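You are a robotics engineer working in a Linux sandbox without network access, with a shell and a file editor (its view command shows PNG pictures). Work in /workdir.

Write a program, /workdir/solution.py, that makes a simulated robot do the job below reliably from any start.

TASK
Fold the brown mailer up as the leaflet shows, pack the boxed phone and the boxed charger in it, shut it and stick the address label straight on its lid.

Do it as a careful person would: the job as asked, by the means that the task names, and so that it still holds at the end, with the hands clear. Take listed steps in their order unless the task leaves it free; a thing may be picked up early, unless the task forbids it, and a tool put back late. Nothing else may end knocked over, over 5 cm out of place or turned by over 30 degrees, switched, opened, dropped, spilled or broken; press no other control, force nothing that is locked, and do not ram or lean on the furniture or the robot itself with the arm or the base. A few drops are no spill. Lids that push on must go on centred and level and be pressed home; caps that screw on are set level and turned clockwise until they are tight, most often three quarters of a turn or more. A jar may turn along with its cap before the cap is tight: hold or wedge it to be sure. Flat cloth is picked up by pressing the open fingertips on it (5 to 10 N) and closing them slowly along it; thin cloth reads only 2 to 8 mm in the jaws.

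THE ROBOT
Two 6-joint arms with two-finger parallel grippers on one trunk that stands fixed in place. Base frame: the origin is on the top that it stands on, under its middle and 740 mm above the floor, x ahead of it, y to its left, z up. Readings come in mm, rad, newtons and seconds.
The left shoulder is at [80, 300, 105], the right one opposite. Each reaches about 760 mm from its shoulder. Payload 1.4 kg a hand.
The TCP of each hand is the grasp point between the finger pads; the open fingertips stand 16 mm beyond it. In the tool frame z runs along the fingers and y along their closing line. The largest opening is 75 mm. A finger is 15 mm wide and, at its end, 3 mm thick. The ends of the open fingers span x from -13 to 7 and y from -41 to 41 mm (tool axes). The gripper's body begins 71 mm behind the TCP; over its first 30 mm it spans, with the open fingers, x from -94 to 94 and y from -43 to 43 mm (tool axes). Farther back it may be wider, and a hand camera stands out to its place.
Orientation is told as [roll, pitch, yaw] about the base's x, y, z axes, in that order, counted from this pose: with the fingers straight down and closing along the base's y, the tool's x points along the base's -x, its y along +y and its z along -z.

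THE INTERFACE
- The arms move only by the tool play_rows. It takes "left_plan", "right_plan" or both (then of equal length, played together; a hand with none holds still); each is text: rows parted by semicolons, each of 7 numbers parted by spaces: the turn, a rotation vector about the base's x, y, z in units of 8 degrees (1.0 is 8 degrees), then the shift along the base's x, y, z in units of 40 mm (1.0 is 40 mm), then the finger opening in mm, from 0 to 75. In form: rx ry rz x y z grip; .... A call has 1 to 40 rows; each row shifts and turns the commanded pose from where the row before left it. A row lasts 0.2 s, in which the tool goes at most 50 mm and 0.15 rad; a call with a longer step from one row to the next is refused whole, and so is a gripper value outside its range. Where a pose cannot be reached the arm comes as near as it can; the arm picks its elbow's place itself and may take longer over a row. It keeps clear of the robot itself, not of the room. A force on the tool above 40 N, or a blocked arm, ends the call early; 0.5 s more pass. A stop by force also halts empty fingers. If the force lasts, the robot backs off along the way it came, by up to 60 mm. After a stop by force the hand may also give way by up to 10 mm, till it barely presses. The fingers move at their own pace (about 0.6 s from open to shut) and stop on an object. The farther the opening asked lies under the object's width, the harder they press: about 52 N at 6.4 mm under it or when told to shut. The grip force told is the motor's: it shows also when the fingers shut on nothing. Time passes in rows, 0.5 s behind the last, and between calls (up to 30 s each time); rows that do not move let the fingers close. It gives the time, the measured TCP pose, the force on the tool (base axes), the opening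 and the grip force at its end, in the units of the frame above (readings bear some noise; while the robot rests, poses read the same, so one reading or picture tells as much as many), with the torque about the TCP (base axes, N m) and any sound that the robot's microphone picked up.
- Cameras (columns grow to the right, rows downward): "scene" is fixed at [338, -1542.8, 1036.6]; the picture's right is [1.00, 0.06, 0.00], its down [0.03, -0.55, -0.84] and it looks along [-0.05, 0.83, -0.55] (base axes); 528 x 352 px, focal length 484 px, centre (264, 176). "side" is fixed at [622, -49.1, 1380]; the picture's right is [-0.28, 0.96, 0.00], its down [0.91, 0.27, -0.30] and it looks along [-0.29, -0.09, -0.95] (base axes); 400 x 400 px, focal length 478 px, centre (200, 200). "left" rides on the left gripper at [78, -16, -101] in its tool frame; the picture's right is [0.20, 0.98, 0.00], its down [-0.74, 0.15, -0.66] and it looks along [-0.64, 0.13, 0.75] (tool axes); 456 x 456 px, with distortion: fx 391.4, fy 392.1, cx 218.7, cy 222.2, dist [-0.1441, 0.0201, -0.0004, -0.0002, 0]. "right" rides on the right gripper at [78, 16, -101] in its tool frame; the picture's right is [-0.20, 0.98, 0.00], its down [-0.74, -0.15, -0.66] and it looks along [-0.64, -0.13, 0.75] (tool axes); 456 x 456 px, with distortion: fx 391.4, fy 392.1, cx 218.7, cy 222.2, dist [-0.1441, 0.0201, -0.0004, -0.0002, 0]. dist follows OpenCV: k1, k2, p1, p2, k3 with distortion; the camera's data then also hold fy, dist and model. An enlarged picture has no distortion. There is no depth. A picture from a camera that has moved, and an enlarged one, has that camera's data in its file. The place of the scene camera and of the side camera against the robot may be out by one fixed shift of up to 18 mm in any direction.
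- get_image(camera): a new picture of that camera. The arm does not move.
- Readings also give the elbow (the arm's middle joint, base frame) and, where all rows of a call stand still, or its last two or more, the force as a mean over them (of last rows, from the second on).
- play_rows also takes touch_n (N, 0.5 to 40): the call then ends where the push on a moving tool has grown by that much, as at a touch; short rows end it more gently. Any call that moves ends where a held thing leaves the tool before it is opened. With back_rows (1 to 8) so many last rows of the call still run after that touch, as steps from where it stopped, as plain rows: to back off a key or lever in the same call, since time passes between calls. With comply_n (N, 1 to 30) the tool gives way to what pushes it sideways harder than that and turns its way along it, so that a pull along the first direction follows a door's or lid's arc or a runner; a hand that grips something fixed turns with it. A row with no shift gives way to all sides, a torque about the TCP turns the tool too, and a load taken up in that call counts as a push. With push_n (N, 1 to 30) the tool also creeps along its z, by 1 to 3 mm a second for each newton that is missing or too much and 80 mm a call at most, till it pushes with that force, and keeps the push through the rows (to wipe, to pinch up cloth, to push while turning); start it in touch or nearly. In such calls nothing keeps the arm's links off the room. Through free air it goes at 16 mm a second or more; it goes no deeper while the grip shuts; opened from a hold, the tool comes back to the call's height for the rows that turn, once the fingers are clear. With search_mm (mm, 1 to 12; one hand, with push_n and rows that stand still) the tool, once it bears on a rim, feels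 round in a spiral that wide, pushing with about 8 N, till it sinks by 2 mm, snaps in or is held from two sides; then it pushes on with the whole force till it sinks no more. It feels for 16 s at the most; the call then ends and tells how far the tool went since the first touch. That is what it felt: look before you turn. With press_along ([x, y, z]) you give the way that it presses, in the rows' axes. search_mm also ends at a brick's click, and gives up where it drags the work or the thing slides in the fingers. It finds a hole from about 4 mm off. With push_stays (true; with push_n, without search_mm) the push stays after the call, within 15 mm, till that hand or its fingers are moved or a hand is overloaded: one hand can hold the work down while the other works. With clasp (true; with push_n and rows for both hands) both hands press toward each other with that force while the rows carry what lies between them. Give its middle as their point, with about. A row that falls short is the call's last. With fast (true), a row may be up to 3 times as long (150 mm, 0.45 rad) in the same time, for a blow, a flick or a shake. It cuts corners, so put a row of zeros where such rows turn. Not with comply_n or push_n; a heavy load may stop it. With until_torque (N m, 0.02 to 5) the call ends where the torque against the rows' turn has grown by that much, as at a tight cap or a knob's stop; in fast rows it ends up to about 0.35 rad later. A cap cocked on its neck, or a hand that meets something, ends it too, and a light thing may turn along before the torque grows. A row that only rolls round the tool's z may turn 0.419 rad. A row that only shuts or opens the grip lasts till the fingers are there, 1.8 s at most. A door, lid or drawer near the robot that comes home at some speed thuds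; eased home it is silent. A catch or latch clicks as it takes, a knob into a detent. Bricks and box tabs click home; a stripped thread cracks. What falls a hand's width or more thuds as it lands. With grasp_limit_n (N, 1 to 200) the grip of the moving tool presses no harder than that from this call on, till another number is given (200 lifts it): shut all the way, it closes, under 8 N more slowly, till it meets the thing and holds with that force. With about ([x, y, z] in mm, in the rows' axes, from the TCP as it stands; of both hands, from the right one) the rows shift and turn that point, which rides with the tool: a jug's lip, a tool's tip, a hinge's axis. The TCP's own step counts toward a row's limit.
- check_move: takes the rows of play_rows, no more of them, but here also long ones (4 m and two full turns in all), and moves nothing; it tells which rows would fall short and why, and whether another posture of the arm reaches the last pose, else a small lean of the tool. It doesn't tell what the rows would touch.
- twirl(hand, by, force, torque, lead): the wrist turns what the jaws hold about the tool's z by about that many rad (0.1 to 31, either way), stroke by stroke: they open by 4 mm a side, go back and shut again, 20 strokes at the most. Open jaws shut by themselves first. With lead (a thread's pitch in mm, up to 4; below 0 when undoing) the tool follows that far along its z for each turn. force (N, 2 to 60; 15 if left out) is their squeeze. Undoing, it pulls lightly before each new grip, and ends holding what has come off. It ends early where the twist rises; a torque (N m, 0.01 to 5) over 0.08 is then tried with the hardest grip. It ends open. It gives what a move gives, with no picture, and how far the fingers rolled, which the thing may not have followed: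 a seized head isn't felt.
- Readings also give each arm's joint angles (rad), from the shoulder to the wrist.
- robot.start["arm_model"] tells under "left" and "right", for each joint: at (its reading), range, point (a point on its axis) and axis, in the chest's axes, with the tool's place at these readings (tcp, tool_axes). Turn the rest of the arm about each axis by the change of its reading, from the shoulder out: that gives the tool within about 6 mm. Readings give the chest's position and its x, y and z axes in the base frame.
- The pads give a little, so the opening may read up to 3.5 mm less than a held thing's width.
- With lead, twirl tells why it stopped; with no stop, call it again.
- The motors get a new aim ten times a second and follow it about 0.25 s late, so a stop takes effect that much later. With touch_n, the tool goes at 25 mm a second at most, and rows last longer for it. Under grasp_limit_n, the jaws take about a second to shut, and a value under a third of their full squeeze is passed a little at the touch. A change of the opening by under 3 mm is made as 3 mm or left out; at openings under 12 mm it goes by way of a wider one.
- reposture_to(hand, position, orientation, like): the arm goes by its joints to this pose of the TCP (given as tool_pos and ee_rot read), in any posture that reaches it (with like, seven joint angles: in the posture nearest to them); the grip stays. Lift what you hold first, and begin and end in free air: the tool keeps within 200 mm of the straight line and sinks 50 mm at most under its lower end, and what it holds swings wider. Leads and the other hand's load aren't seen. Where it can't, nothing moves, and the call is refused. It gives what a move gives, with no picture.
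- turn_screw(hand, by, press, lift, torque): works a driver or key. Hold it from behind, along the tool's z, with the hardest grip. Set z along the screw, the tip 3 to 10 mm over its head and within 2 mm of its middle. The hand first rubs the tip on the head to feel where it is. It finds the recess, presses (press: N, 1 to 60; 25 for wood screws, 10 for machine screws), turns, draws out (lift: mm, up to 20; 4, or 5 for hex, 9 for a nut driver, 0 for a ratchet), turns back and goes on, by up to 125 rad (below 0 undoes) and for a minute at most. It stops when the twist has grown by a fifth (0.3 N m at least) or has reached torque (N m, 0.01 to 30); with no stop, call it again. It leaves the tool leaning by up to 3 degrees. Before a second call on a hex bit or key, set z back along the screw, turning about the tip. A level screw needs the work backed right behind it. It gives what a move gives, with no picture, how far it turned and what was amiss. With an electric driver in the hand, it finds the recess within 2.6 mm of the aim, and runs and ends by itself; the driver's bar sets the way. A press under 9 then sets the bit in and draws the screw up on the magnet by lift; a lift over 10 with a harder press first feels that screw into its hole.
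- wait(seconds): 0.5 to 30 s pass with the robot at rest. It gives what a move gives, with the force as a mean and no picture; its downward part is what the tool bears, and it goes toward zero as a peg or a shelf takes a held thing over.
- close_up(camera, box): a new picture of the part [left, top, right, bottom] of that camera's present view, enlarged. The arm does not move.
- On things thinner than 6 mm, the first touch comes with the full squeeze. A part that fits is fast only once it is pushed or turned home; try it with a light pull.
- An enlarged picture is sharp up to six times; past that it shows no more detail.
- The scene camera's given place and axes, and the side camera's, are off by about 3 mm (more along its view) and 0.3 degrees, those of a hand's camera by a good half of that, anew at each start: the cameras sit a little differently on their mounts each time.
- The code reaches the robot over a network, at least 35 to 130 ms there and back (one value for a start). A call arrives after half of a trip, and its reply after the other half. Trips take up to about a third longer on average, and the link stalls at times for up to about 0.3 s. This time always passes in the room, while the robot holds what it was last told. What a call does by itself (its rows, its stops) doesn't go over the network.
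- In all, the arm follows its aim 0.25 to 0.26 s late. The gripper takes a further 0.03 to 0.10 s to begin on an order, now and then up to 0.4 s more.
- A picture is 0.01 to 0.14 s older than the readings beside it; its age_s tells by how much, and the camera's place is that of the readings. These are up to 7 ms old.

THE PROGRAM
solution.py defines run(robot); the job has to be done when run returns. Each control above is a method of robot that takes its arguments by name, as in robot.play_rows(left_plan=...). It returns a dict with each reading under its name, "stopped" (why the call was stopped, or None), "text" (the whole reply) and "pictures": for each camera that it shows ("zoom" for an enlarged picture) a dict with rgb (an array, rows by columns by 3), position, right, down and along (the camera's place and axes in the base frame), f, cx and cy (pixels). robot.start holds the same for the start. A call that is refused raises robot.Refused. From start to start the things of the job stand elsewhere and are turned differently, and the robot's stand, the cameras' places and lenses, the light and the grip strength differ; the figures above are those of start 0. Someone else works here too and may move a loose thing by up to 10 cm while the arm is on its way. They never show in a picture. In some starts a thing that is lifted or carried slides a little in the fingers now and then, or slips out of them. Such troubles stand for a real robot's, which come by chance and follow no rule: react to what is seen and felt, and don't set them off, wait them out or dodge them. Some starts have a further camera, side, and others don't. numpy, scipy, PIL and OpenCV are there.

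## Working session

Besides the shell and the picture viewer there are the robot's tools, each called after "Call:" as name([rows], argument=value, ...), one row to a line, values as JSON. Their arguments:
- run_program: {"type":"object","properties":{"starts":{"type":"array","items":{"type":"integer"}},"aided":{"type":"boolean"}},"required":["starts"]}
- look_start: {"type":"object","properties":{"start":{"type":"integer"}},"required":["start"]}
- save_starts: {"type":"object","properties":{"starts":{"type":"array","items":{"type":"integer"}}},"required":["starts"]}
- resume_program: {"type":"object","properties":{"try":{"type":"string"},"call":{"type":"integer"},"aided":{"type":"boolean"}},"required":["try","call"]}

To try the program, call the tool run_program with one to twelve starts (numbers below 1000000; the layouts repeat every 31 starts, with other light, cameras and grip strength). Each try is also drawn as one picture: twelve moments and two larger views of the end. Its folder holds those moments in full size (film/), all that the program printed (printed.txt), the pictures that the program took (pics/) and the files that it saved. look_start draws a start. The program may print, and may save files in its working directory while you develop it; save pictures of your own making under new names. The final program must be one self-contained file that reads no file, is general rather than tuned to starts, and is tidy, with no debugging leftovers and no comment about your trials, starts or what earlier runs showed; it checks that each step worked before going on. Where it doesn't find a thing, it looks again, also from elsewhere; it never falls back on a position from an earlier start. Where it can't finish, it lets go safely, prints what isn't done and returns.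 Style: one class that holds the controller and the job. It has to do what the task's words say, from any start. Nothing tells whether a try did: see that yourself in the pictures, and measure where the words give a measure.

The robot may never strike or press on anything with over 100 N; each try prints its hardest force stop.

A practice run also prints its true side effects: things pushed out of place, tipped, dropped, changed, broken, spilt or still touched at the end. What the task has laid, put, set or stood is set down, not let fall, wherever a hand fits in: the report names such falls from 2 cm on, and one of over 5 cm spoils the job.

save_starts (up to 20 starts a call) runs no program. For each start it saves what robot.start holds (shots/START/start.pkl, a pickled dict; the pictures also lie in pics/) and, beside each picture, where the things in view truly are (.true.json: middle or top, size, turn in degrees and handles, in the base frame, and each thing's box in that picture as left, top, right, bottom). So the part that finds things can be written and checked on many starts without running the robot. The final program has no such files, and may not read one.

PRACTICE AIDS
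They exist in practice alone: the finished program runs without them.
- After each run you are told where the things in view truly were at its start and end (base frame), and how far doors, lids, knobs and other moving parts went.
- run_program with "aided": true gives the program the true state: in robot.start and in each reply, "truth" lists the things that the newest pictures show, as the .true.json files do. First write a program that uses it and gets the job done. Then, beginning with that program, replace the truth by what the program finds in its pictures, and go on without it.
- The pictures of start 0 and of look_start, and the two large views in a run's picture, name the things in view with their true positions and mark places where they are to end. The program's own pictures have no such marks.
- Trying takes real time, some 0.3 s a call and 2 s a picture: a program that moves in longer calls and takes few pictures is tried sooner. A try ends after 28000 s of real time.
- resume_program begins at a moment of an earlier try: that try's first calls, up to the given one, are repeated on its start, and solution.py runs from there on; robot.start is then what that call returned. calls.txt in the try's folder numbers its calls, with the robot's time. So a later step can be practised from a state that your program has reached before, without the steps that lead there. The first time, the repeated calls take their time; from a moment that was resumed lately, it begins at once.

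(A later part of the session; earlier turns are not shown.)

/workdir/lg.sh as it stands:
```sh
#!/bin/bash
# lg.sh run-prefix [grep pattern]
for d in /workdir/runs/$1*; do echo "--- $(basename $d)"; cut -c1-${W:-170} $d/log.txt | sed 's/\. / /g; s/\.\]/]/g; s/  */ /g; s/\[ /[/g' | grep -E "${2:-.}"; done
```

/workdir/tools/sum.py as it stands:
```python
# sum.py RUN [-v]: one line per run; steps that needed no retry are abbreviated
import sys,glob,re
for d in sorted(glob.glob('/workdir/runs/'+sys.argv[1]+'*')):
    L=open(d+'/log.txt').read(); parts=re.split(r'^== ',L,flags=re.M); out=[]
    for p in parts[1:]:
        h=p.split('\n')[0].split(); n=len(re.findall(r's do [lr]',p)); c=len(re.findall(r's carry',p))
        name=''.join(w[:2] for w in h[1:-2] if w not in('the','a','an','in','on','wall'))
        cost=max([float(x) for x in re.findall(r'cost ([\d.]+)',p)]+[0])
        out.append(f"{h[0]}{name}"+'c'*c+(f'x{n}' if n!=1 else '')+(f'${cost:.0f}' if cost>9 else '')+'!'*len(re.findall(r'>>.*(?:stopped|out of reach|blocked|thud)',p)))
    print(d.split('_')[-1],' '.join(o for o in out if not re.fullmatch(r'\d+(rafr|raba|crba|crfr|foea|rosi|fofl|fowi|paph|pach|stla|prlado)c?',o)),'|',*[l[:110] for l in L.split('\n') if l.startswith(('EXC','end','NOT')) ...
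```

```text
truly, parts that move: brown mailer left front ear turns from 90 (shut) to 0 (open) degrees: -0 at the start, -72.2 to 157.5 on the way, 89.3 at the end; brown mailer left outer wall turns from 90 (shut) to 0 (open) degrees: 0 at the start, 0 to 90.5 on the way, 51.8 at the end; brown mailer left wall top turns from 90 (shut) to 0 (open) degrees: 0 at the start, 0 to 97.8 on the way, 52.5 at the end; brown mailer left inner wall turns from 90 (shut) to 0 (open) degrees: 0 at the start, 0 to 116.2 on the way, 63.9 at the end; brown mailer front wall turns from 90 (shut) to 0 (open) degrees: 0 at the start, 0 to 159 on the way, 90.3 at the end; brown mailer left back ear turns from 90 (shut) to 0 (open) degrees: 0 at the start, -75.4 to 146.8 on the way, 86.2 at the end; brown mailer back wall turns from 90 (shut) to 0 (open) degrees: -0 at the start, -0.3 to 160.2 on the way, 85.6 at the end; brown mailer right front ear turns from 90 (shut) to 0 (open) degrees: -0 at the start, -72.2 to -0 on the way, -39.9 at the end

start 158: the program ran to its end; ended at 1475 s after 617 calls; force stops 0; side effects: none; picture: runs/087_start158/film.png
truly, at the start (base frame, mm): brown mailer middle [270.0, -182.0, 2.0], turned 117.0 degrees; boxed phone middle [313.0, -671.0, 9.0], turned 99.0 degrees; brown mailer inside top [266.0, -184.0, 3.0], turned 117.0 degrees; boxed charger middle [131.0, -635.0, 10.0], turned -149.0 degrees; address label middle [192.0, 113.0, 75.0], turned 70.0 degrees; brown mailer left front ear middle [417.0, -258.0, 2.0], turned to -0.0 degrees (shut 90.0, open 0.0); brown mailer left wall top middle [349.0, -338.0, 2.0], turned to 0.0 degrees (shut 90.0, open 0.0); brown mailer left outer wall middle [333.0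, -307.0, 2.0], turned to 0.0 degrees (shut 90.0, open 0.0); brown mailer left inner wall middle [365.0, -369.0, 2.0], turned to 0.0 degrees (shut 90.0, open 0.0); brown mailer left back ear middle [245.0, -346.0, 2.0], turned to 0.0 degrees (shut 90.0, open 0.0); brown mailer front wall middle [357.0, -138.0, 2.0], turned to 0.0 degrees (shut 90.0, open 0.0); brown mailer back wall middle [182.0, -226.0, 2.0], turned to -0.0 degrees (shut 90.0, open 0.0); brown mailer left lid wing middle [150.0, -378.0, 2.0], turned to 0.0 degrees (shut 90.0, open 0.0); label feeder middle [156.0, 126.0, 38.0], turned 70.0 degrees; brown mailer right front ear middle [295.0, -18.0, 2.0], turned to -0.0 degrees (shut 90.0, open 0.0); brown mailer lid middle [97.0, -270.0, 2.0], turned to 0.0 degrees (shut 90.0, open 0.0)
truly, at the end (base frame, mm): brown mailer middle [338.0, -21.0, 2.0], turned 124.0 degrees; boxed phone middle [345.0, -21.0, 12.0], turned -56.0 degrees; brown mailer inside top [335.0, -24.0, 3.0], turned 124.0 degrees; boxed charger middle [344.0, -23.0, 31.0], turned -57.0 degrees; address label middle [327.0, -2.0, 64.0], turned 122.0 degrees; brown mailer right front ear middle [311.0, 87.0, 32.0], turned to 89.6 degrees (shut 90.0, open 0.0); brown mailer right wall top middle [280.0, 66.0, 65.0], turned to 81.3 degrees (shut 90.0, open 0.0); brown mailer right outer wall middle [278.0, 69.0, 33.0], turned to 89.6 degrees (shut 90.0, open 0.0); brown mailer right inner wall middle [282.0, 63.0, 35.0], turned to 98.0 degrees (shut 90.0, open 0.0); brown mailer right lid wing middle [287.0, 57.0, 39.0], turned to 98.1 degrees (shut 90.0, open 0.0); brown mailer right back ear middle [250.0, 46.0, 31.0], turned to 89.6 degrees (shut 90.0, open 0.0); brown mailer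 front wall middle [394.0, 15.0, 33.0], turned to 89.4 degrees (shut 90.0, open 0.0); brown mailer left wall top middle [396.0, -109.0, 65.0], turned to 81.2 degrees (shut 90.0, open 0.0); brown mailer tuck flap middle [391.0, 14.0, 32.0], turned to 88.6 degrees (shut 90.0, open 0.0); label feeder middle [156.0, 126.0, 38.0], turned 70.0 degrees; brown mailer lid middle [338.0, -22.0, 62.0], turned to 91.0 degrees (shut 90.0, open 0.0)
truly, parts that move: brown mailer left front ear turns from 90 (shut) to 0 (open) degrees: -0 at the start, -77.8 to 158.8 on the way, 89.6 at the end; brown mailer left wall top turns from 90 (shut) to 0 (open) degrees: 0 at the start, 0 to 98 on the way, 81.2 at the end; brown mailer left outer wall turns from 90 (shut) to 0 (open) degrees: 0 at the start, 0 to 90.4 on the way, 89.6 at the end; brown mailer left inner wall turns from 90 (shut) to 0 (open) degrees: 0 at the start, 0 to 110.8 on the way, 98.1 at the end; brown mailer left back ear turns from 90 (shut) to 0 (open) degrees: 0 at the start, -70.9 to 147.8 on the way, 89.6 at the end; brown mailer front wall turns from 90 (shut) to 0 (open) degrees: 0 at the start, 0 to 161.2 on the way, 89.4 at the end; brown mailer back wall turns from 90 (shut) to 0 (open) degrees: -0 at the start, -1.7 to 158.8 on the way, 91 at the end; brown mailer left lid wing turns from 90 (shut) to 0 (open) degrees: 0 at the start, 0 to 164.5 on the way, 96.1 at the end

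start 159: the program ran to its end; ended at 1291 s after 560 calls; force stops 1, the hardest at 40 N; side effects: none; picture: runs/087_start159/film.png
truly, at the start (base frame, mm): brown mailer middle [263.0, 59.0, 2.0], turned 93.0 degrees; boxed phone middle [286.0, -313.0, 9.0], turned -107.0 degrees; brown mailer inside top [259.0, 59.0, 3.0], turned 93.0 degrees; boxed charger middle [154.0, -248.0, 10.0], turned 93.0 degrees; address label middle [242.0, 392.0, 75.0], turned 80.0 degrees; brown mailer right front ear middle [353.0, 198.0, 2.0], turned to -0.0 degrees (shut 90.0, open 0.0); brown mailer right inner wall middle [253.0, 268.0, 2.0], turned to 0.0 degrees (shut 90.0, open 0.0); brown mailer right wall top middle [255.0, 234.0, 2.0], turned to 0.0 degrees (shut 90.0, open 0.0); brown mailer right outer wall middle [256.0, 199.0, 2.0], turned to 0.0 degrees (shut 90.0, open 0.0); brown mailer left inner wall middle [272.0, -150.0, 2.0], turned to 0.0 degrees (shut 90.0, open 0.0); label feeder middle [205.0, 399.0, 38.0], turned 80.0 degrees; brown mailer left wall top middle [270.0, -116.0, 2.0], turned to 0.0 degrees (shut 90.0, open 0.0); brown mailer left front ear middle [365.0, -71.0, 2.0], turned to -0.0 degrees (shut 90.0, open 0.0); brown mailer front wall middle [360.0, 63.0, 2.0], turned to 0.0 degrees (shut 90.0, open 0.0); brown mailer left outer wall middle [269.0, -81.0, 2.0], turned to 0.0 degrees (shut 90.0, open 0.0); brown mailer right back ear middle [160.0, 190.0, 2.0], turned to 0.0 degrees (shut 90.0, open 0.0)
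truly, at the end (base frame, mm): brown mailer middle [359.0, -50.0, 2.0], turned 123.0 degrees; boxed phone middle [362.0, -39.0, 12.0], turned 124.0 degrees; brown mailer inside top [356.0, -52.0, 3.0], turned 123.0 degrees; boxed charger middle [361.0, -42.0, 31.0], turned 122.0 degrees; address label middle [345.0, -27.0, 64.0], turned -56.0 degrees; brown mailer right front ear middle [332.0, 58.0, 32.0], turned to 89.6 degrees (shut 90.0, open 0.0); brown mailer right wall top middle [301.0, 38.0, 65.0], turned to 83.0 degrees (shut 90.0, open 0.0); folded orange t-shirt middle [190.0, -636.0, 29.0], turned 91.0 degrees; brown mailer right outer wall middle [300.0, 41.0, 33.0], turned to 89.6 degrees (shut 90.0, open 0.0); brown mailer right inner wall middle [304.0, 35.0, 34.0], turned to 96.3 degrees (shut 90.0, open 0.0); brown mailer right lid wing middle [307.0, 29.0, 39.0], turned to 95.6 degrees (shut 90.0, open 0.0); label feeder middle [205.0, 399.0, 38.0], turned 80.0 degrees; folded orange t-shirt middle [173.0, -641.0, 9.0], turned 89.0 degrees; brown mailer right back ear middle [271.0, 18.0, 31.0], turned to 89.6 degrees (shut 90.0, open 0.0); brown mailer front wall middle [415.0, -14.0, 33.0], turned to 89.6 degrees (shut 90.0, open 0.0); brown mailer tuck flap middle [412.0, -15.0, 32.0], turned to 88.4 degrees (shut 90.0, open 0.0)
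truly, parts that move: brown mailer right front ear turns from 90 (shut) to 0 (open) degrees: -0 at the start, -75.4 to 160.8 on the way, 89.6 at the end; brown mailer right inner wall turns from 90 (shut) to 0 (open) degrees: 0 at the start, -0.1 to 102.3 on the way, 96.3 at the end; brown mailer right wall top turns from 90 (shut) to 0 (open) degrees: 0 at the start, 0 to 99.1 on the way, 83 at the end; brown mailer right outer wall turns from 90 (shut) to 0 (open) degrees: 0 at the start, 0 to 90.4 on the way, 89.6 at the end; brown mailer left inner wall turns from 90 (shut) to 0 (open) degrees: 0 at the start, 0 to 111.6 on the way, 98 at the end; brown mailer left wall top turns from 90 (shut) to 0 (open) degrees: 0 at the start, 0 to 98.3 on the way, 81.3 at the end; brown mailer left front ear turns from 90 (shut) to 0 (open) degrees: -0 at the start, -75.4 to 157.2 on the way, 89.6 at the end; brown mailer front wall turns from 90 (shut) to 0 (open) degrees: 0 at the start, 0 to 160.2 on the way, 89.6 at the end

start 161: the program ran to its end; ended at 1266 s after 559 calls; force stops 0; side effects: none; picture: runs/087_start161/film.png
truly, at the start (base frame, mm): brown mailer middle [233.0, 133.0, 2.0], turned 103.0 degrees; boxed phone middle [258.0, -230.0, 9.0], turned -36.0 degrees; brown mailer inside top [229.0, 132.0, 3.0], turned 103.0 degrees; boxed charger middle [147.0, -195.0, 10.0], turned -91.0 degrees; address label middle [250.0, 514.0, 75.0], turned 77.0 degrees; brown mailer right front ear middle [296.0, 286.0, 2.0], turned to -0.0 degrees (shut 90.0, open 0.0); brown mailer front wall middle [328.0, 155.0, 2.0], turned to 0.0 degrees (shut 90.0, open 0.0); brown mailer right outer wall middle [201.0, 269.0, 2.0],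 turned to 0.0 degrees (shut 90.0, open 0.0); brown mailer right wall top middle [193.0, 303.0, 2.0], turned to 0.0 degrees (shut 90.0, open 0.0); brown mailer right inner wall middle [185.0, 336.0, 2.0], turned to 0.0 degrees (shut 90.0, open 0.0); brown mailer left inner wall middle [280.0, -71.0, 2.0], turned to 0.0 degrees (shut 90.0, open 0.0); brown mailer left front ear middle [357.0, 23.0, 2.0], turned to -0.0 degrees (shut 90.0, open 0.0); label feeder middle [213.0, 522.0, 38.0], turned 77.0 degrees; brown mailer left wall top middle [272.0, -38.0, 2.0], turned to 0.0 degrees (shut 90.0, open 0.0); brown mailer right back ear middle [108.0, 242.0, 2.0], turned to 0.0 degrees (shut 90.0, open 0.0); brown mailer back wall middle [137.0, 110.0, 2.0], turned to -0.0 degrees (shut 90.0, open 0.0)
truly, at the end (base frame, mm): brown mailer middle [330.0, 9.0, 2.0], turned 126.0 degrees; boxed phone middle [336.0, 7.0, 12.0], turned 126.0 degrees; brown mailer inside top [326.0, 7.0, 3.0], turned 126.0 degrees; boxed charger middle [331.0, 16.0, 31.0], turned -53.0 degrees; address label middle [316.0, 30.0, 64.0], turned -54.0 degrees; brown mailer right wall top middle [268.0, 95.0, 65.0], turned to 80.4 degrees (shut 90.0, open 0.0); brown mailer right front ear middle [298.0, 116.0, 32.0], turned to 89.6 degrees (shut 90.0, open 0.0); brown mailer right lid wing middle [275.0, 86.0, 39.0], turned to 96.1 degrees (shut 90.0, open 0.0); brown mailer right outer wall middle [266.0, 98.0, 33.0], turned to 89.6 degrees (shut 90.0, open 0.0); brown mailer right inner wall middle [271.0, 92.0, 35.0], turned to 98.9 degrees (shut 90.0, open 0.0); brown mailer left back ear middle [361.0, -97.0, 31.0], turned to 89.6 degrees (shut 90.0, open 0.0); brown mailer left wall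 top middle [391.0, -76.0, 65.0], turned to 81.6 degrees (shut 90.0, open 0.0); brown mailer front wall middle [384.0, 48.0, 33.0], turned to 89.5 degrees (shut 90.0, open 0.0); brown mailer tuck flap middle [381.0, 46.0, 32.0], turned to 88.5 degrees (shut 90.0, open 0.0); brown mailer left outer wall middle [393.0, -79.0, 33.0], turned to 89.6 degrees (shut 90.0, open 0.0); brown mailer left inner wall middle [389.0, -73.0, 34.0], turned to 97.7 degrees (shut 90.0, open 0.0)
truly, parts that move: brown mailer right front ear turns from 90 (shut) to 0 (open) degrees: -0 at the start, -77.3 to 158 on the way, 89.6 at the end; brown mailer front wall turns from 90 (shut) to 0 (open) degrees: 0 at the start, 0 to 160.9 on the way, 89.5 at the end; brown mailer right outer wall turns from 90 (shut) to 0 (open) degrees: 0 at the start, 0 to 90.4 on the way, 89.6 at the end; brown mailer right wall top turns from 90 (shut) to 0 (open) degrees: 0 at the start, -0.1 to 99 on the way, 80.4 at the end; brown mailer right inner wall turns from 90 (shut) to 0 (open) degrees: 0 at the start, 0 to 113.1 on the way, 98.9 at the end; brown mailer left inner wall turns from 90 (shut) to 0 (open) degrees: 0 at the start, 0 to 111.2 on the way, 97.7 at the end; brown mailer left front ear turns from 90 (shut) to 0 (open) degrees: -0 at the start, -77.3 to 169.9 on the way, 89.6 at the end; brown mailer left wall top turns from 90 (shut) to 0 (open) degrees: 0 at the start, 0 to 98.9 on the way, 81.6 at the end

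start 162: the program ran to its end; ended at 1476 s after 641 calls; force stops 4, the hardest at 42 N; side effects: none; picture: runs/087_start162/film.png
truly, at the start (base frame, mm): brown mailer middle [248.0, -196.0, 2.0], turned 55.0 degrees; boxed phone middle [311.0, -659.0, 9.0], turned -6.0 degrees; brown mailer inside top [245.0, -194.0, 3.0], turned 55.0 degrees; boxed charger middle [163.0, -582.0, 10.0], turned -59.0 degrees; address label middle [286.0, 155.0, 75.0], turned 90.0 degrees; brown mailer front wall middle [329.0, -252.0, 2.0], turned to 0.0 degrees (shut 90.0, open 0.0); brown mailer right front ear middle [404.0, -140.0, 2.0], turned to -0.0 degrees (shut 90.0, open 0.0); brown mailer left front ear middle [251.0, -362.0, 2.0], turned to -0.0 degrees (shut 90.0, open 0.0); label feeder middle [248.0, 155.0, 38.0], turned 90.0 degrees; brown mailer right outer wall middle [328.0, -81.0, 2.0], turned to 0.0 degrees (shut 90.0, open 0.0); brown mailer left outer wall middle [169.0, -311.0, 2.0], turned to 0.0 degrees (shut 90.0, open 0.0); brown mailer right wall top middle [348.0, -52.0, 2.0], turned to 0.0 degrees (shut 90.0, open 0.0); brown mailer left wall top middle [149.0, -340.0, 2.0], turned to 0.0 degrees (shut 90.0, open 0.0); brown mailer right inner wall middle [367.0, -24.0, 2.0], turned to 0.0 degrees (shut 90.0, open 0.0); brown mailer left inner wall middle [129.0, -368.0, 2.0], turned to 0.0 degrees (shut 90.0, open 0.0); brown mailer back wall middle [167.0, -140.0, 2.0], turned to -0.0 degrees (shut 90.0, open 0.0)
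truly, at the end (base frame, mm): brown mailer middle [362.0, -22.0, 2.0], turned 68.0 degrees; boxed phone middle [366.0, -25.0, 12.0], turned 67.0 degrees; brown mailer inside top [358.0, -20.0, 3.0], turned 68.0 degrees; boxed charger middle [364.0, -27.0, 31.0], turned 68.0 degrees; address label middle [368.0, 5.0, 64.0], turned 62.0 degrees; brown mailer right wall top middle [401.0, 76.0, 65.0], turned to 81.3 degrees (shut 90.0, open 0.0); label feeder middle [247.0, 154.0, 38.0], turned 90.0 degrees; brown mailer right back ear middle [368.0, 89.0, 31.0], turned to 89.6 degrees (shut 90.0, open 0.0); brown mailer left wall top middle [322.0, -119.0, 65.0], turned to 82.0 degrees (shut 90.0, open 0.0); brown mailer right outer wall middle [402.0, 79.0, 33.0], turned to 89.6 degrees (shut 90.0, open 0.0); brown mailer right inner wall middle [400.0, 72.0, 35.0], turned to 98.0 degrees (shut 90.0, open 0.0); brown mailer right lid wing middle [397.0, 65.0, 39.0], turned to 97.5 degrees (shut 90.0, open 0.0); brown mailer left front ear middle [357.0, -133.0, 32.0], turned to 89.6 degrees (shut 90.0, open 0.0); brown mailer left outer wall middle [321.0, -122.0, 33.0], turned to 89.6 degrees (shut 90.0, open 0.0); brown mailer left lid wing middle [327.0, -109.0, 39.0], turned to 97.2 degrees (shut 90.0, open 0.0); brown mailer left inner wall middle [324.0, -116.0, 34.0], turned to 97.3 degrees (shut 90.0, open 0.0)
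truly, parts that move: brown mailer front wall turns from 90 (shut) to 0 (open) degrees: 0 at the start, 0 to 145.7 on the way, 89.5 at the end; brown mailer right front ear turns from 90 (shut) to 0 (open) degrees: -0 at the start, -26.5 to 147.5 on the way, 89.6 at the end; brown mailer left front ear turns from 90 (shut) to 0 (open) degrees: -0 at the start, -26.5 to 164.6 on the way, 89.6 at the end; brown mailer right outer wall turns from 90 (shut) to 0 (open) degrees: 0 at the start, 0 to 90.4 on the way, 89.6 at the end; brown mailer left outer wall turns from 90 (shut) to 0 (open) degrees: 0 at the start, 0 to 90.4 on the way, 89.6 at the end; brown mailer right wall top turns from 90 (shut) to 0 (open) degrees: 0 at the start, -0.1 to 99 on the way, 81.3 at the end; brown mailer left wall top turns from 90 (shut) to 0 (open) degrees: 0 at the start, -0.2 to 99.3 on the way, 82 at the end; brown mailer right inner wall turns from 90 (shut) to 0 (open) degrees: 0 at the start, -0.1 to 110.7 on the way, 98 at the end

start 163: the program ran to its end; ended at 1339 s after 578 calls; force stops 1, the hardest at 40 N; side effects: none; picture: runs/087_start163/film.png
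truly, at the start (base frame, mm): brown mailer middle [239.0, -241.0, 2.0], turned 65.0 degrees; boxed phone middle [276.0, -662.0, 9.0], turned -92.0 degrees; brown mailer inside top [236.0, -239.0, 3.0], turned 65.0 degrees; boxed charger middle [153.0, -600.0, 10.0], turned 90.0 degrees; address label middle [181.0, 91.0, 75.0], turned 54.0 degrees; brown mailer front wall middle [328.0, -282.0, 2.0], turned to 0.0 degrees (shut 90.0, open 0.0); brown mailer right front ear middle [384.0, -160.0, 2.0], turned to -0.0 degrees (shut 90.0, open 0.0); brown mailer left front ear middle [270.0, -404.0, 2.0], turned to -0.0 degrees (shut 90.0, open 0.0); brown mailer right outer wall middle [299.0, -114.0, 2.0], turned to 0.0 degrees (shut 90.0, open 0.0); brown mailer left outer wall middle [180.0, -368.0, 2.0], turned to 0.0 degrees (shut 90.0, open 0.0); brown mailer right wall top middle [313.0, -82.0, 2.0], turned to 0.0 degrees (shut 90.0, open 0.0); brown mailer left wall top middle [166.0, -399.0, 2.0], turned to 0.0 degrees (shut 90.0, open 0.0); brown mailer right inner wall middle [328.0, -51.0, 2.0], turned to 0.0 degrees (shut 90.0, open 0.0); brown mailer back wall middle [150.0, -199.0, 2.0], turned to -0.0 degrees (shut 90.0, open 0.0); brown mailer left inner wall middle [151.0, -430.0, 2.0], turned to 0.0 degrees (shut 90.0, open 0.0); brown mailer right back ear middle [209.0, -78.0, 2.0], turned to 0.0 degrees (shut 90.0, open 0.0)
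truly, at the end (base frame, mm): brown mailer middle [374.0, -24.0, 2.0], turned 107.0 degrees; boxed phone middle [376.0, -14.0, 12.0], turned -73.0 degrees; brown mailer inside top [370.0, -25.0, 3.0], turned 107.0 degrees; boxed charger middle [376.0, -14.0, 31.0], turned 107.0 degrees; address label middle [370.0, -8.0, 64.0], turned 107.0 degrees; brown mailer right wall top middle [344.0, 77.0, 65.0], turned to 82.0 degrees (shut 90.0, open 0.0); brown mailer right front ear middle [379.0, 87.0, 32.0], turned to 89.6 degrees (shut 90.0, open 0.0); brown mailer right outer wall middle [343.0, 80.0, 33.0], turned to 89.6 degrees (shut 90.0, open 0.0); brown mailer right inner wall middle [345.0, 73.0, 34.0], turned to 97.3 degrees (shut 90.0, open 0.0); brown mailer right lid wing middle [347.0, 67.0, 39.0], turned to 96.3 degrees (shut 90.0, open 0.0); brown mailer right back ear middle [309.0, 66.0, 31.0], turned to 89.6 degrees (shut 90.0, open 0.0); label feeder middle [151.0, 113.0, 38.0], turned 55.0 degrees; brown mailer lid middle [374.0, -24.0, 62.0], turned to 91.0 degrees (shut 90.0, open 0.0); brown mailer front wall middle [438.0, -5.0, 33.0], turned to 89.4 degrees (shut 90.0, open 0.0); brown mailer tuck flap middle [435.0, -5.0, 32.0], turned to 88.6 degrees (shut 90.0, open 0.0); brown mailer left wall top middle [405.0, -125.0, 65.0], turned to 81.8 degrees (shut 90.0, open 0.0)
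truly, parts that move: brown mailer front wall turns from 90 (shut) to 0 (open) degrees: 0 at the start, 0 to 161.5 on the way, 89.4 at the end; brown mailer right front ear turns from 90 (shut) to 0 (open) degrees: -0 at the start, -78.9 to 159.1 on the way, 89.6 at the end; brown mailer left front ear turns from 90 (shut) to 0 (open) degrees: -0 at the start, -78.9 to 167.6 on the way, 89.6 at the end; brown mailer right outer wall turns from 90 (shut) to 0 (open) degrees: 0 at the start, -0.2 to 90.4 on the way, 89.6 at the end; brown mailer left outer wall turns from 90 (shut) to 0 (open) degrees: 0 at the start, 0 to 90.4 on the way, 89.6 at the end; brown mailer right wall top turns from 90 (shut) to 0 (open) degrees: 0 at the start, 0 to 98.9 on the way, 82 at the end; brown mailer left wall top turns from 90 (shut) to 0 (open) degrees: 0 at the start, -0.1 to 99.3 on the way, 81.8 at the end; brown mailer right inner wall turns from 90 (shut) to 0 (open) degrees: 0 at the start, 0 to 111.2 on the way, 97.3 at the end

start 167: the program ran to its end; ended at 1427 s after 635 calls; force stops 0; side effects: none; picture: runs/087_start167/film.png
truly, at the start (base frame, mm): brown mailer middle [237.0, -206.0, 2.0], turned 124.0 degrees; boxed phone middle [285.0, -567.0, 9.0], turned 33.0 degrees; brown mailer inside top [233.0, -208.0, 3.0], turned 124.0 degrees; boxed charger middle [147.0, -605.0, 10.0], turned 131.0 degrees; address label middle [274.0, 160.0, 75.0], turned 99.0 degrees; brown mailer left front ear middle [392.0, -264.0, 2.0], turned to -0.0 degrees (shut 90.0, open 0.0); brown mailer left wall top middle [334.0, -351.0, 2.0], turned to 0.0 degrees (shut 90.0, open 0.0); brown mailer left outer wall middle [315.0, -322.0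, 2.0], turned to 0.0 degrees (shut 90.0, open 0.0); brown mailer left inner wall middle [353.0, -380.0, 2.0], turned to 0.0 degrees (shut 90.0, open 0.0); brown mailer front wall middle [318.0, -151.0, 2.0], turned to 0.0 degrees (shut 90.0, open 0.0); brown mailer left back ear middle [232.0, -372.0, 2.0], turned to 0.0 degrees (shut 90.0, open 0.0); label feeder middle [236.0, 154.0, 38.0], turned 99.0 degrees; brown mailer back wall middle [155.0, -261.0, 2.0], turned to -0.0 degrees (shut 90.0, open 0.0); brown mailer left lid wing middle [141.0, -416.0, 2.0], turned to 0.0 degrees (shut 90.0, open 0.0); brown mailer right front ear middle [242.0, -40.0, 2.0], turned to -0.0 degrees (shut 90.0, open 0.0); brown mailer right outer wall middle [158.0, -90.0, 2.0], turned to 0.0 degrees (shut 90.0, open 0.0)
truly, at the end (base frame, mm): brown mailer middle [347.0, -27.0, 2.0], turned 118.0 degrees; boxed phone middle [349.0, -17.0, 12.0], turned 118.0 degrees; brown mailer inside top [343.0, -29.0, 3.0], turned 118.0 degrees; boxed charger middle [344.0, -21.0, 31.0], turned 118.0 degrees; address label middle [336.0, -6.0, 64.0], turned 117.0 degrees; label feeder middle [236.0, 154.0, 38.0], turned 99.0 degrees; brown mailer right front ear middle [331.0, 83.0, 32.0], turned to 89.6 degrees (shut 90.0, open 0.0); brown mailer right wall top middle [298.0, 66.0, 65.0], turned to 82.1 degrees (shut 90.0, open 0.0); brown mailer right outer wall middle [297.0, 69.0, 33.0], turned to 89.6 degrees (shut 90.0, open 0.0); brown mailer right inner wall middle [300.0, 63.0, 34.0], turned to 97.2 degrees (shut 90.0, open 0.0); brown mailer right lid wing middle [303.0, 57.0, 39.0], turned to 95.1 degrees (shut 90.0, open 0.0); brown mailer right back ear middle [266.0,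 49.0, 31.0], turned to 89.6 degrees (shut 90.0, open 0.0); brown mailer front wall middle [406.0, 4.0, 33.0], turned to 89.4 degrees (shut 90.0, open 0.0); brown mailer tuck flap middle [403.0, 2.0, 32.0], turned to 88.6 degrees (shut 90.0, open 0.0); brown mailer lid middle [346.0, -28.0, 62.0], turned to 91.0 degrees (shut 90.0, open 0.0); brown mailer back wall middle [288.0, -58.0, 33.0], turned to 91.0 degrees (shut 90.0, open 0.0)
truly, parts that move: brown mailer left front ear turns from 90 (shut) to 0 (open) degrees: -0 at the start, -72.6 to 154.4 on the way, 89.6 at the end; brown mailer left wall top turns from 90 (shut) to 0 (open) degrees: 0 at the start, -0.1 to 85.9 on the way, 78.3 at the end; brown mailer left outer wall turns from 90 (shut) to 0 (open) degrees: 0 at the start, -0.3 to 90.5 on the way, 89.7 at the end; brown mailer left inner wall turns from 90 (shut) to 0 (open) degrees: 0 at the start, 0 to 110.9 on the way, 100.9 at the end; brown mailer front wall turns from 90 (shut) to 0 (open) degrees: 0 at the start, 0 to 159.2 on the way, 89.4 at the end; brown mailer left back ear turns from 90 (shut) to 0 (open) degrees: 0 at the start, -76.8 to 145 on the way, 89.6 at the end; brown mailer back wall turns from 90 (shut) to 0 (open) degrees: -0 at the start, -0.1 to 160.6 on the way, 91 at the end; brown mailer left lid wing turns from 90 (shut) to 0 (open) degrees: 0 at the start, 0 to 166.2 on the way, 96.4 at the end

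start 176: the program ran to its end; ended at 1353 s after 564 calls; force stops 1, the hardest at 40 N; side effects: none; picture: runs/087_start176/film.png
truly, at the start (base frame, mm): brown mailer middle [249.0, 18.0, 2.0], turned 117.0 degrees; boxed phone middle [289.0, -396.0, 9.0], turned -22.0 degrees; brown mailer inside top [245.0, 16.0, 3.0], turned 117.0 degrees; boxed charger middle [171.0, -386.0, 10.0], turned -81.0 degrees; address label middle [326.0, 293.0, 75.0], turned 87.0 degrees; label feeder middle [288.0, 295.0, 38.0], turned 87.0 degrees; brown mailer left inner wall middle [342.0, -169.0, 2.0], turned to 0.0 degrees (shut 90.0, open 0.0); brown mailer right front ear middle [275.0, 182.0, 2.0], turned to -0.0 degrees (shut 90.0, open 0.0); brown mailer left wall top middle [327.0, -138.0, 2.0], turned to 0.0 degrees (shut 90.0, open 0.0); brown mailer left outer wall middle [312.0, -107.0, 2.0], turned to 0.0 degrees (shut 90.0, open 0.0); brown mailer left back ear middle [223.0, -146.0, 2.0], turned to 0.0 degrees (shut 90.0, open 0.0); brown mailer left front ear middle [396.0, -59.0, 2.0], turned to -0.0 degrees (shut 90.0, open 0.0); brown mailer front wall middle [337.0, 62.0, 2.0], turned to 0.0 degrees (shut 90.0, open 0.0); brown mailer right wall top middle [171.0, 175.0, 2.0], turned to 0.0 degrees (shut 90.0, open 0.0); brown mailer right inner wall middle [156.0, 205.0, 2.0], turned to 0.0 degrees (shut 90.0, open 0.0); brown mailer right outer wall middle [187.0, 143.0, 2.0], turned to 0.0 degrees (shut 90.0, open 0.0)
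truly, at the end (base frame, mm): brown mailer middle [308.0, -15.0, 2.0], turned 119.0 degrees; boxed phone middle [311.0, -8.0, 12.0], turned -62.0 degrees; brown mailer inside top [304.0, -17.0, 3.0], turned 119.0 degrees; boxed charger middle [171.0, -386.0, 10.0], turned -81.0 degrees; address label middle [326.0, 293.0, 75.0], turned 87.0 degrees; brown mailer left lid wing middle [307.0, -123.0, 134.0], turned to 97.3 degrees (shut 90.0, open 0.0); brown mailer left wall top middle [359.0, -107.0, 65.0], turned to 81.0 degrees (shut 90.0, open 0.0); brown mailer left back ear middle [327.0, -125.0, 32.0], turned to 89.6 degrees (shut 90.0, open 0.0); brown mailer left outer wall middle [360.0, -110.0, 33.0], turned to 89.6 degrees (shut 90.0, open 0.0); brown mailer left inner wall middle [357.0, -104.0, 35.0], turned to 98.3 degrees (shut 90.0, open 0.0); brown mailer left front ear middle [391.0, -89.0, 32.0], turned to 89.6 degrees (shut 90.0, open 0.0); label feeder middle [288.0, 295.0, 38.0], turned 87.0 degrees; brown mailer tuck flap middle [255.0, -44.0, 206.0], turned to 70.1 degrees (shut 90.0, open 0.0); brown mailer lid middle [241.0, -52.0, 129.0], turned to -8.0 degrees (shut 90.0, open 0.0); brown mailer back wall middle [250.0, -47.0, 33.0], turned to 89.7 degrees (shut 90.0, open 0.0); brown mailer front wall middle [366.0, 17.0, 33.0], turned to 89.8 degrees (shut 90.0, open 0.0)
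truly, parts that move: brown mailer left inner wall turns from 90 (shut) to 0 (open) degrees: 0 at the start, 0 to 110.2 on the way, 98.3 at the end; brown mailer right front ear turns from 90 (shut) to 0 (open) degrees: -0 at the start, -71.7 to 166.8 on the way, 89.6 at the end; brown mailer left wall top turns from 90 (shut) to 0 (open) degrees: 0 at the start, 0 to 99.1 on the way, 81 at the end; brown mailer left outer wall turns from 90 (shut) to 0 (open) degrees: 0 at the start, -0.1 to 90.4 on the way, 89.6 at the end; brown mailer left back ear turns from 90 (shut) to 0 (open) degrees: 0 at the start, -74.6 to 144.4 on the way, 89.6 at the end; brown mailer left front ear turns from 90 (shut) to 0 (open) degrees: -0 at the start, -71.7 to 157 on the way, 89.6 at the end; brown mailer front wall turns from 90 (shut) to 0 (open) degrees: 0 at the start, 0 to 159 on the way, 89.8 at the end; brown mailer right wall top turns from 90 (shut) to 0 (open) degrees: 0 at the start, 0 to 98.9 on the way, 80.5 at the end
```

```bash
cd /workdir && python3 tools/sum.py 087; wc -l src/*.py; W=200 ./lg.sh 087 'EXC|NOTE|SETBACK|moved|seek|stopped.*force' | head -120
```

```text
start155 5fofreac 6fobaea 7rosi! 8fofreac 9fobaea 10rosic!! 16shlix2 | end #563 1247s real 1916 cpu 135
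start156 5fofreacc 6fobaea 8fofreac 9fobaea 10rosi! 16shlix2 | end #572 1298s real 1956 cpu 124
start157 1rafrcc 5fofreac 6fobaea 7rosix6 | NOTE Giving up: cannot roll a side wall in: six tries failed. NOTE Not done: folding the mailer, packing the phone, packing the charger, shutting the mailer, sticking the l end #593 1160s real 1919 cpu 74
start158 1rafrcc 5fofreacc 6fobaea 7rosi! 8fofreac 9fobaea 10rosic! 14paphcc 15pachcc 16shliccx2 | end #617 1475s real 2151 cpu 223
start159 1rafrc$14 5fofreac 6fobaea 7rosi!! 8fofreac 9fobaea 16shlix2 | end #560 1291s real 1898 cpu 132
start161 5fofreac 6fobaea 7rosi! 8fofreac 9fobaea 10rosic! 16shlix2 | end #559 1265s real 1870 cpu 123
start162 3crbax2! 4crfr! 5fofreac 6fobaeac 7rosi!! 8fofreac 9fobaea 10rosi! 15fowicc!!!! 18shlix2 | end #641 1476s real 2140 cpu 158
start163 5fofreac 6fobaea 7rosi!! 8fofreac 9fobaea 10rosic! 16shlix2 | end #578 1339s real 1910 cpu 136
start167 1rafrccx2 5fofreac 6fobaea 7rosix2! 8fofreac 9fobaea 16shlix2 | end #635 1427s real 2165 cpu 132
start176 5fofreac 6fobaea 7rosi! 8fofreac 9fobaea 10rosic! 15fowic$17 17pachx0 | NOTE Giving up: cannot pack the charger: the arms find no way to do it. NOTE Not done: packing the charger, shutting the mailer, sticking the label on straight. end #564 1251s real 2063 cpu 276
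   351 src/a_head.py
   218 src/b_arm.py
   122 src/c_plan.py
   193 src/d_see.py
   178 src/e_find.py
   143 src/e_look.py
   283 src/f_place.py
   185 src/g_fold.py
   233 src/h_job.py
   146 src/z_dev.py
  2052 total
--- 087_start155
 >> #337 750s stopped in row 1 (right hand): the force on the tool passed its limit at 40 N
--- 087_start156
--- 087_start157
NOTE Giving up: cannot roll a side wall in: six tries failed.
NOTE Not done: folding the mailer, packing the phone, packing the charger, shutting the mailer, sticking the label on straight.
--- 087_start158
--- 087_start159
 >> #233 540s stopped in row 2 (right hand): the force on the tool passed its limit at 40 N
 at #473 1108s True [4.3 -0.2 0.6 moved [-0.7 -4.4 -0.3]
--- 087_start161
--- 087_start162
 >> #118 253s stopped in row 4 (right hand): the force on the tool passed its limit at 40 N
 >> #172 366s stopped in row 2 (left hand): the force on the tool passed its limit at 40 N
 >> #267 620s stopped in row 2 (left hand): the force on the tool passed its limit at 40 N
 >> #271 629s heard: click, click | stopped in row 12 (right hand): the force on the tool passed its limit at 42 N
 at #552 1290s True [2.6 -1.8 0.5 moved [-3.9 -0.4 -3.1]
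--- 087_start163
 >> #239 554s stopped in row 12 (right hand): the force on the tool passed its limit at 40 N
--- 087_start167
--- 087_start176
 >> #342 745s stopped in row 2 (left hand): the force on the tool passed its limit at 40 N
 SETBACK #546 1217s RuntimeError('the arms find no way to do it') attempt:1848>require:324
 SETBACK #549 1233s RuntimeError('the arms find no way to do it') attempt:1848>require:324
 SETBACK #552 1251s RuntimeError('the arms find no way to do it') attempt:1848>require:324
 SETBACK #554 1251s RuntimeError('the arms find no way to do it') attempt:1848>require:324
 SETBACK #556 1251s RuntimeError('the arms find no way to do it') attempt:1848>require:324
 SETBACK #558 1251s RuntimeError('the arms find no way to do it') attempt:1848>require:324
 SETBACK #560 1251s RuntimeError('the arms find no way to do it') attempt:1848>require:324
 SETBACK #562 1251s RuntimeError('the arms find no way to do it') attempt:1848>require:324
NOTE Giving up: cannot pack the charger: the arms find no way to do it.
NOTE Not done: packing the charger, shutting the mailer, sticking the label on straight.
```

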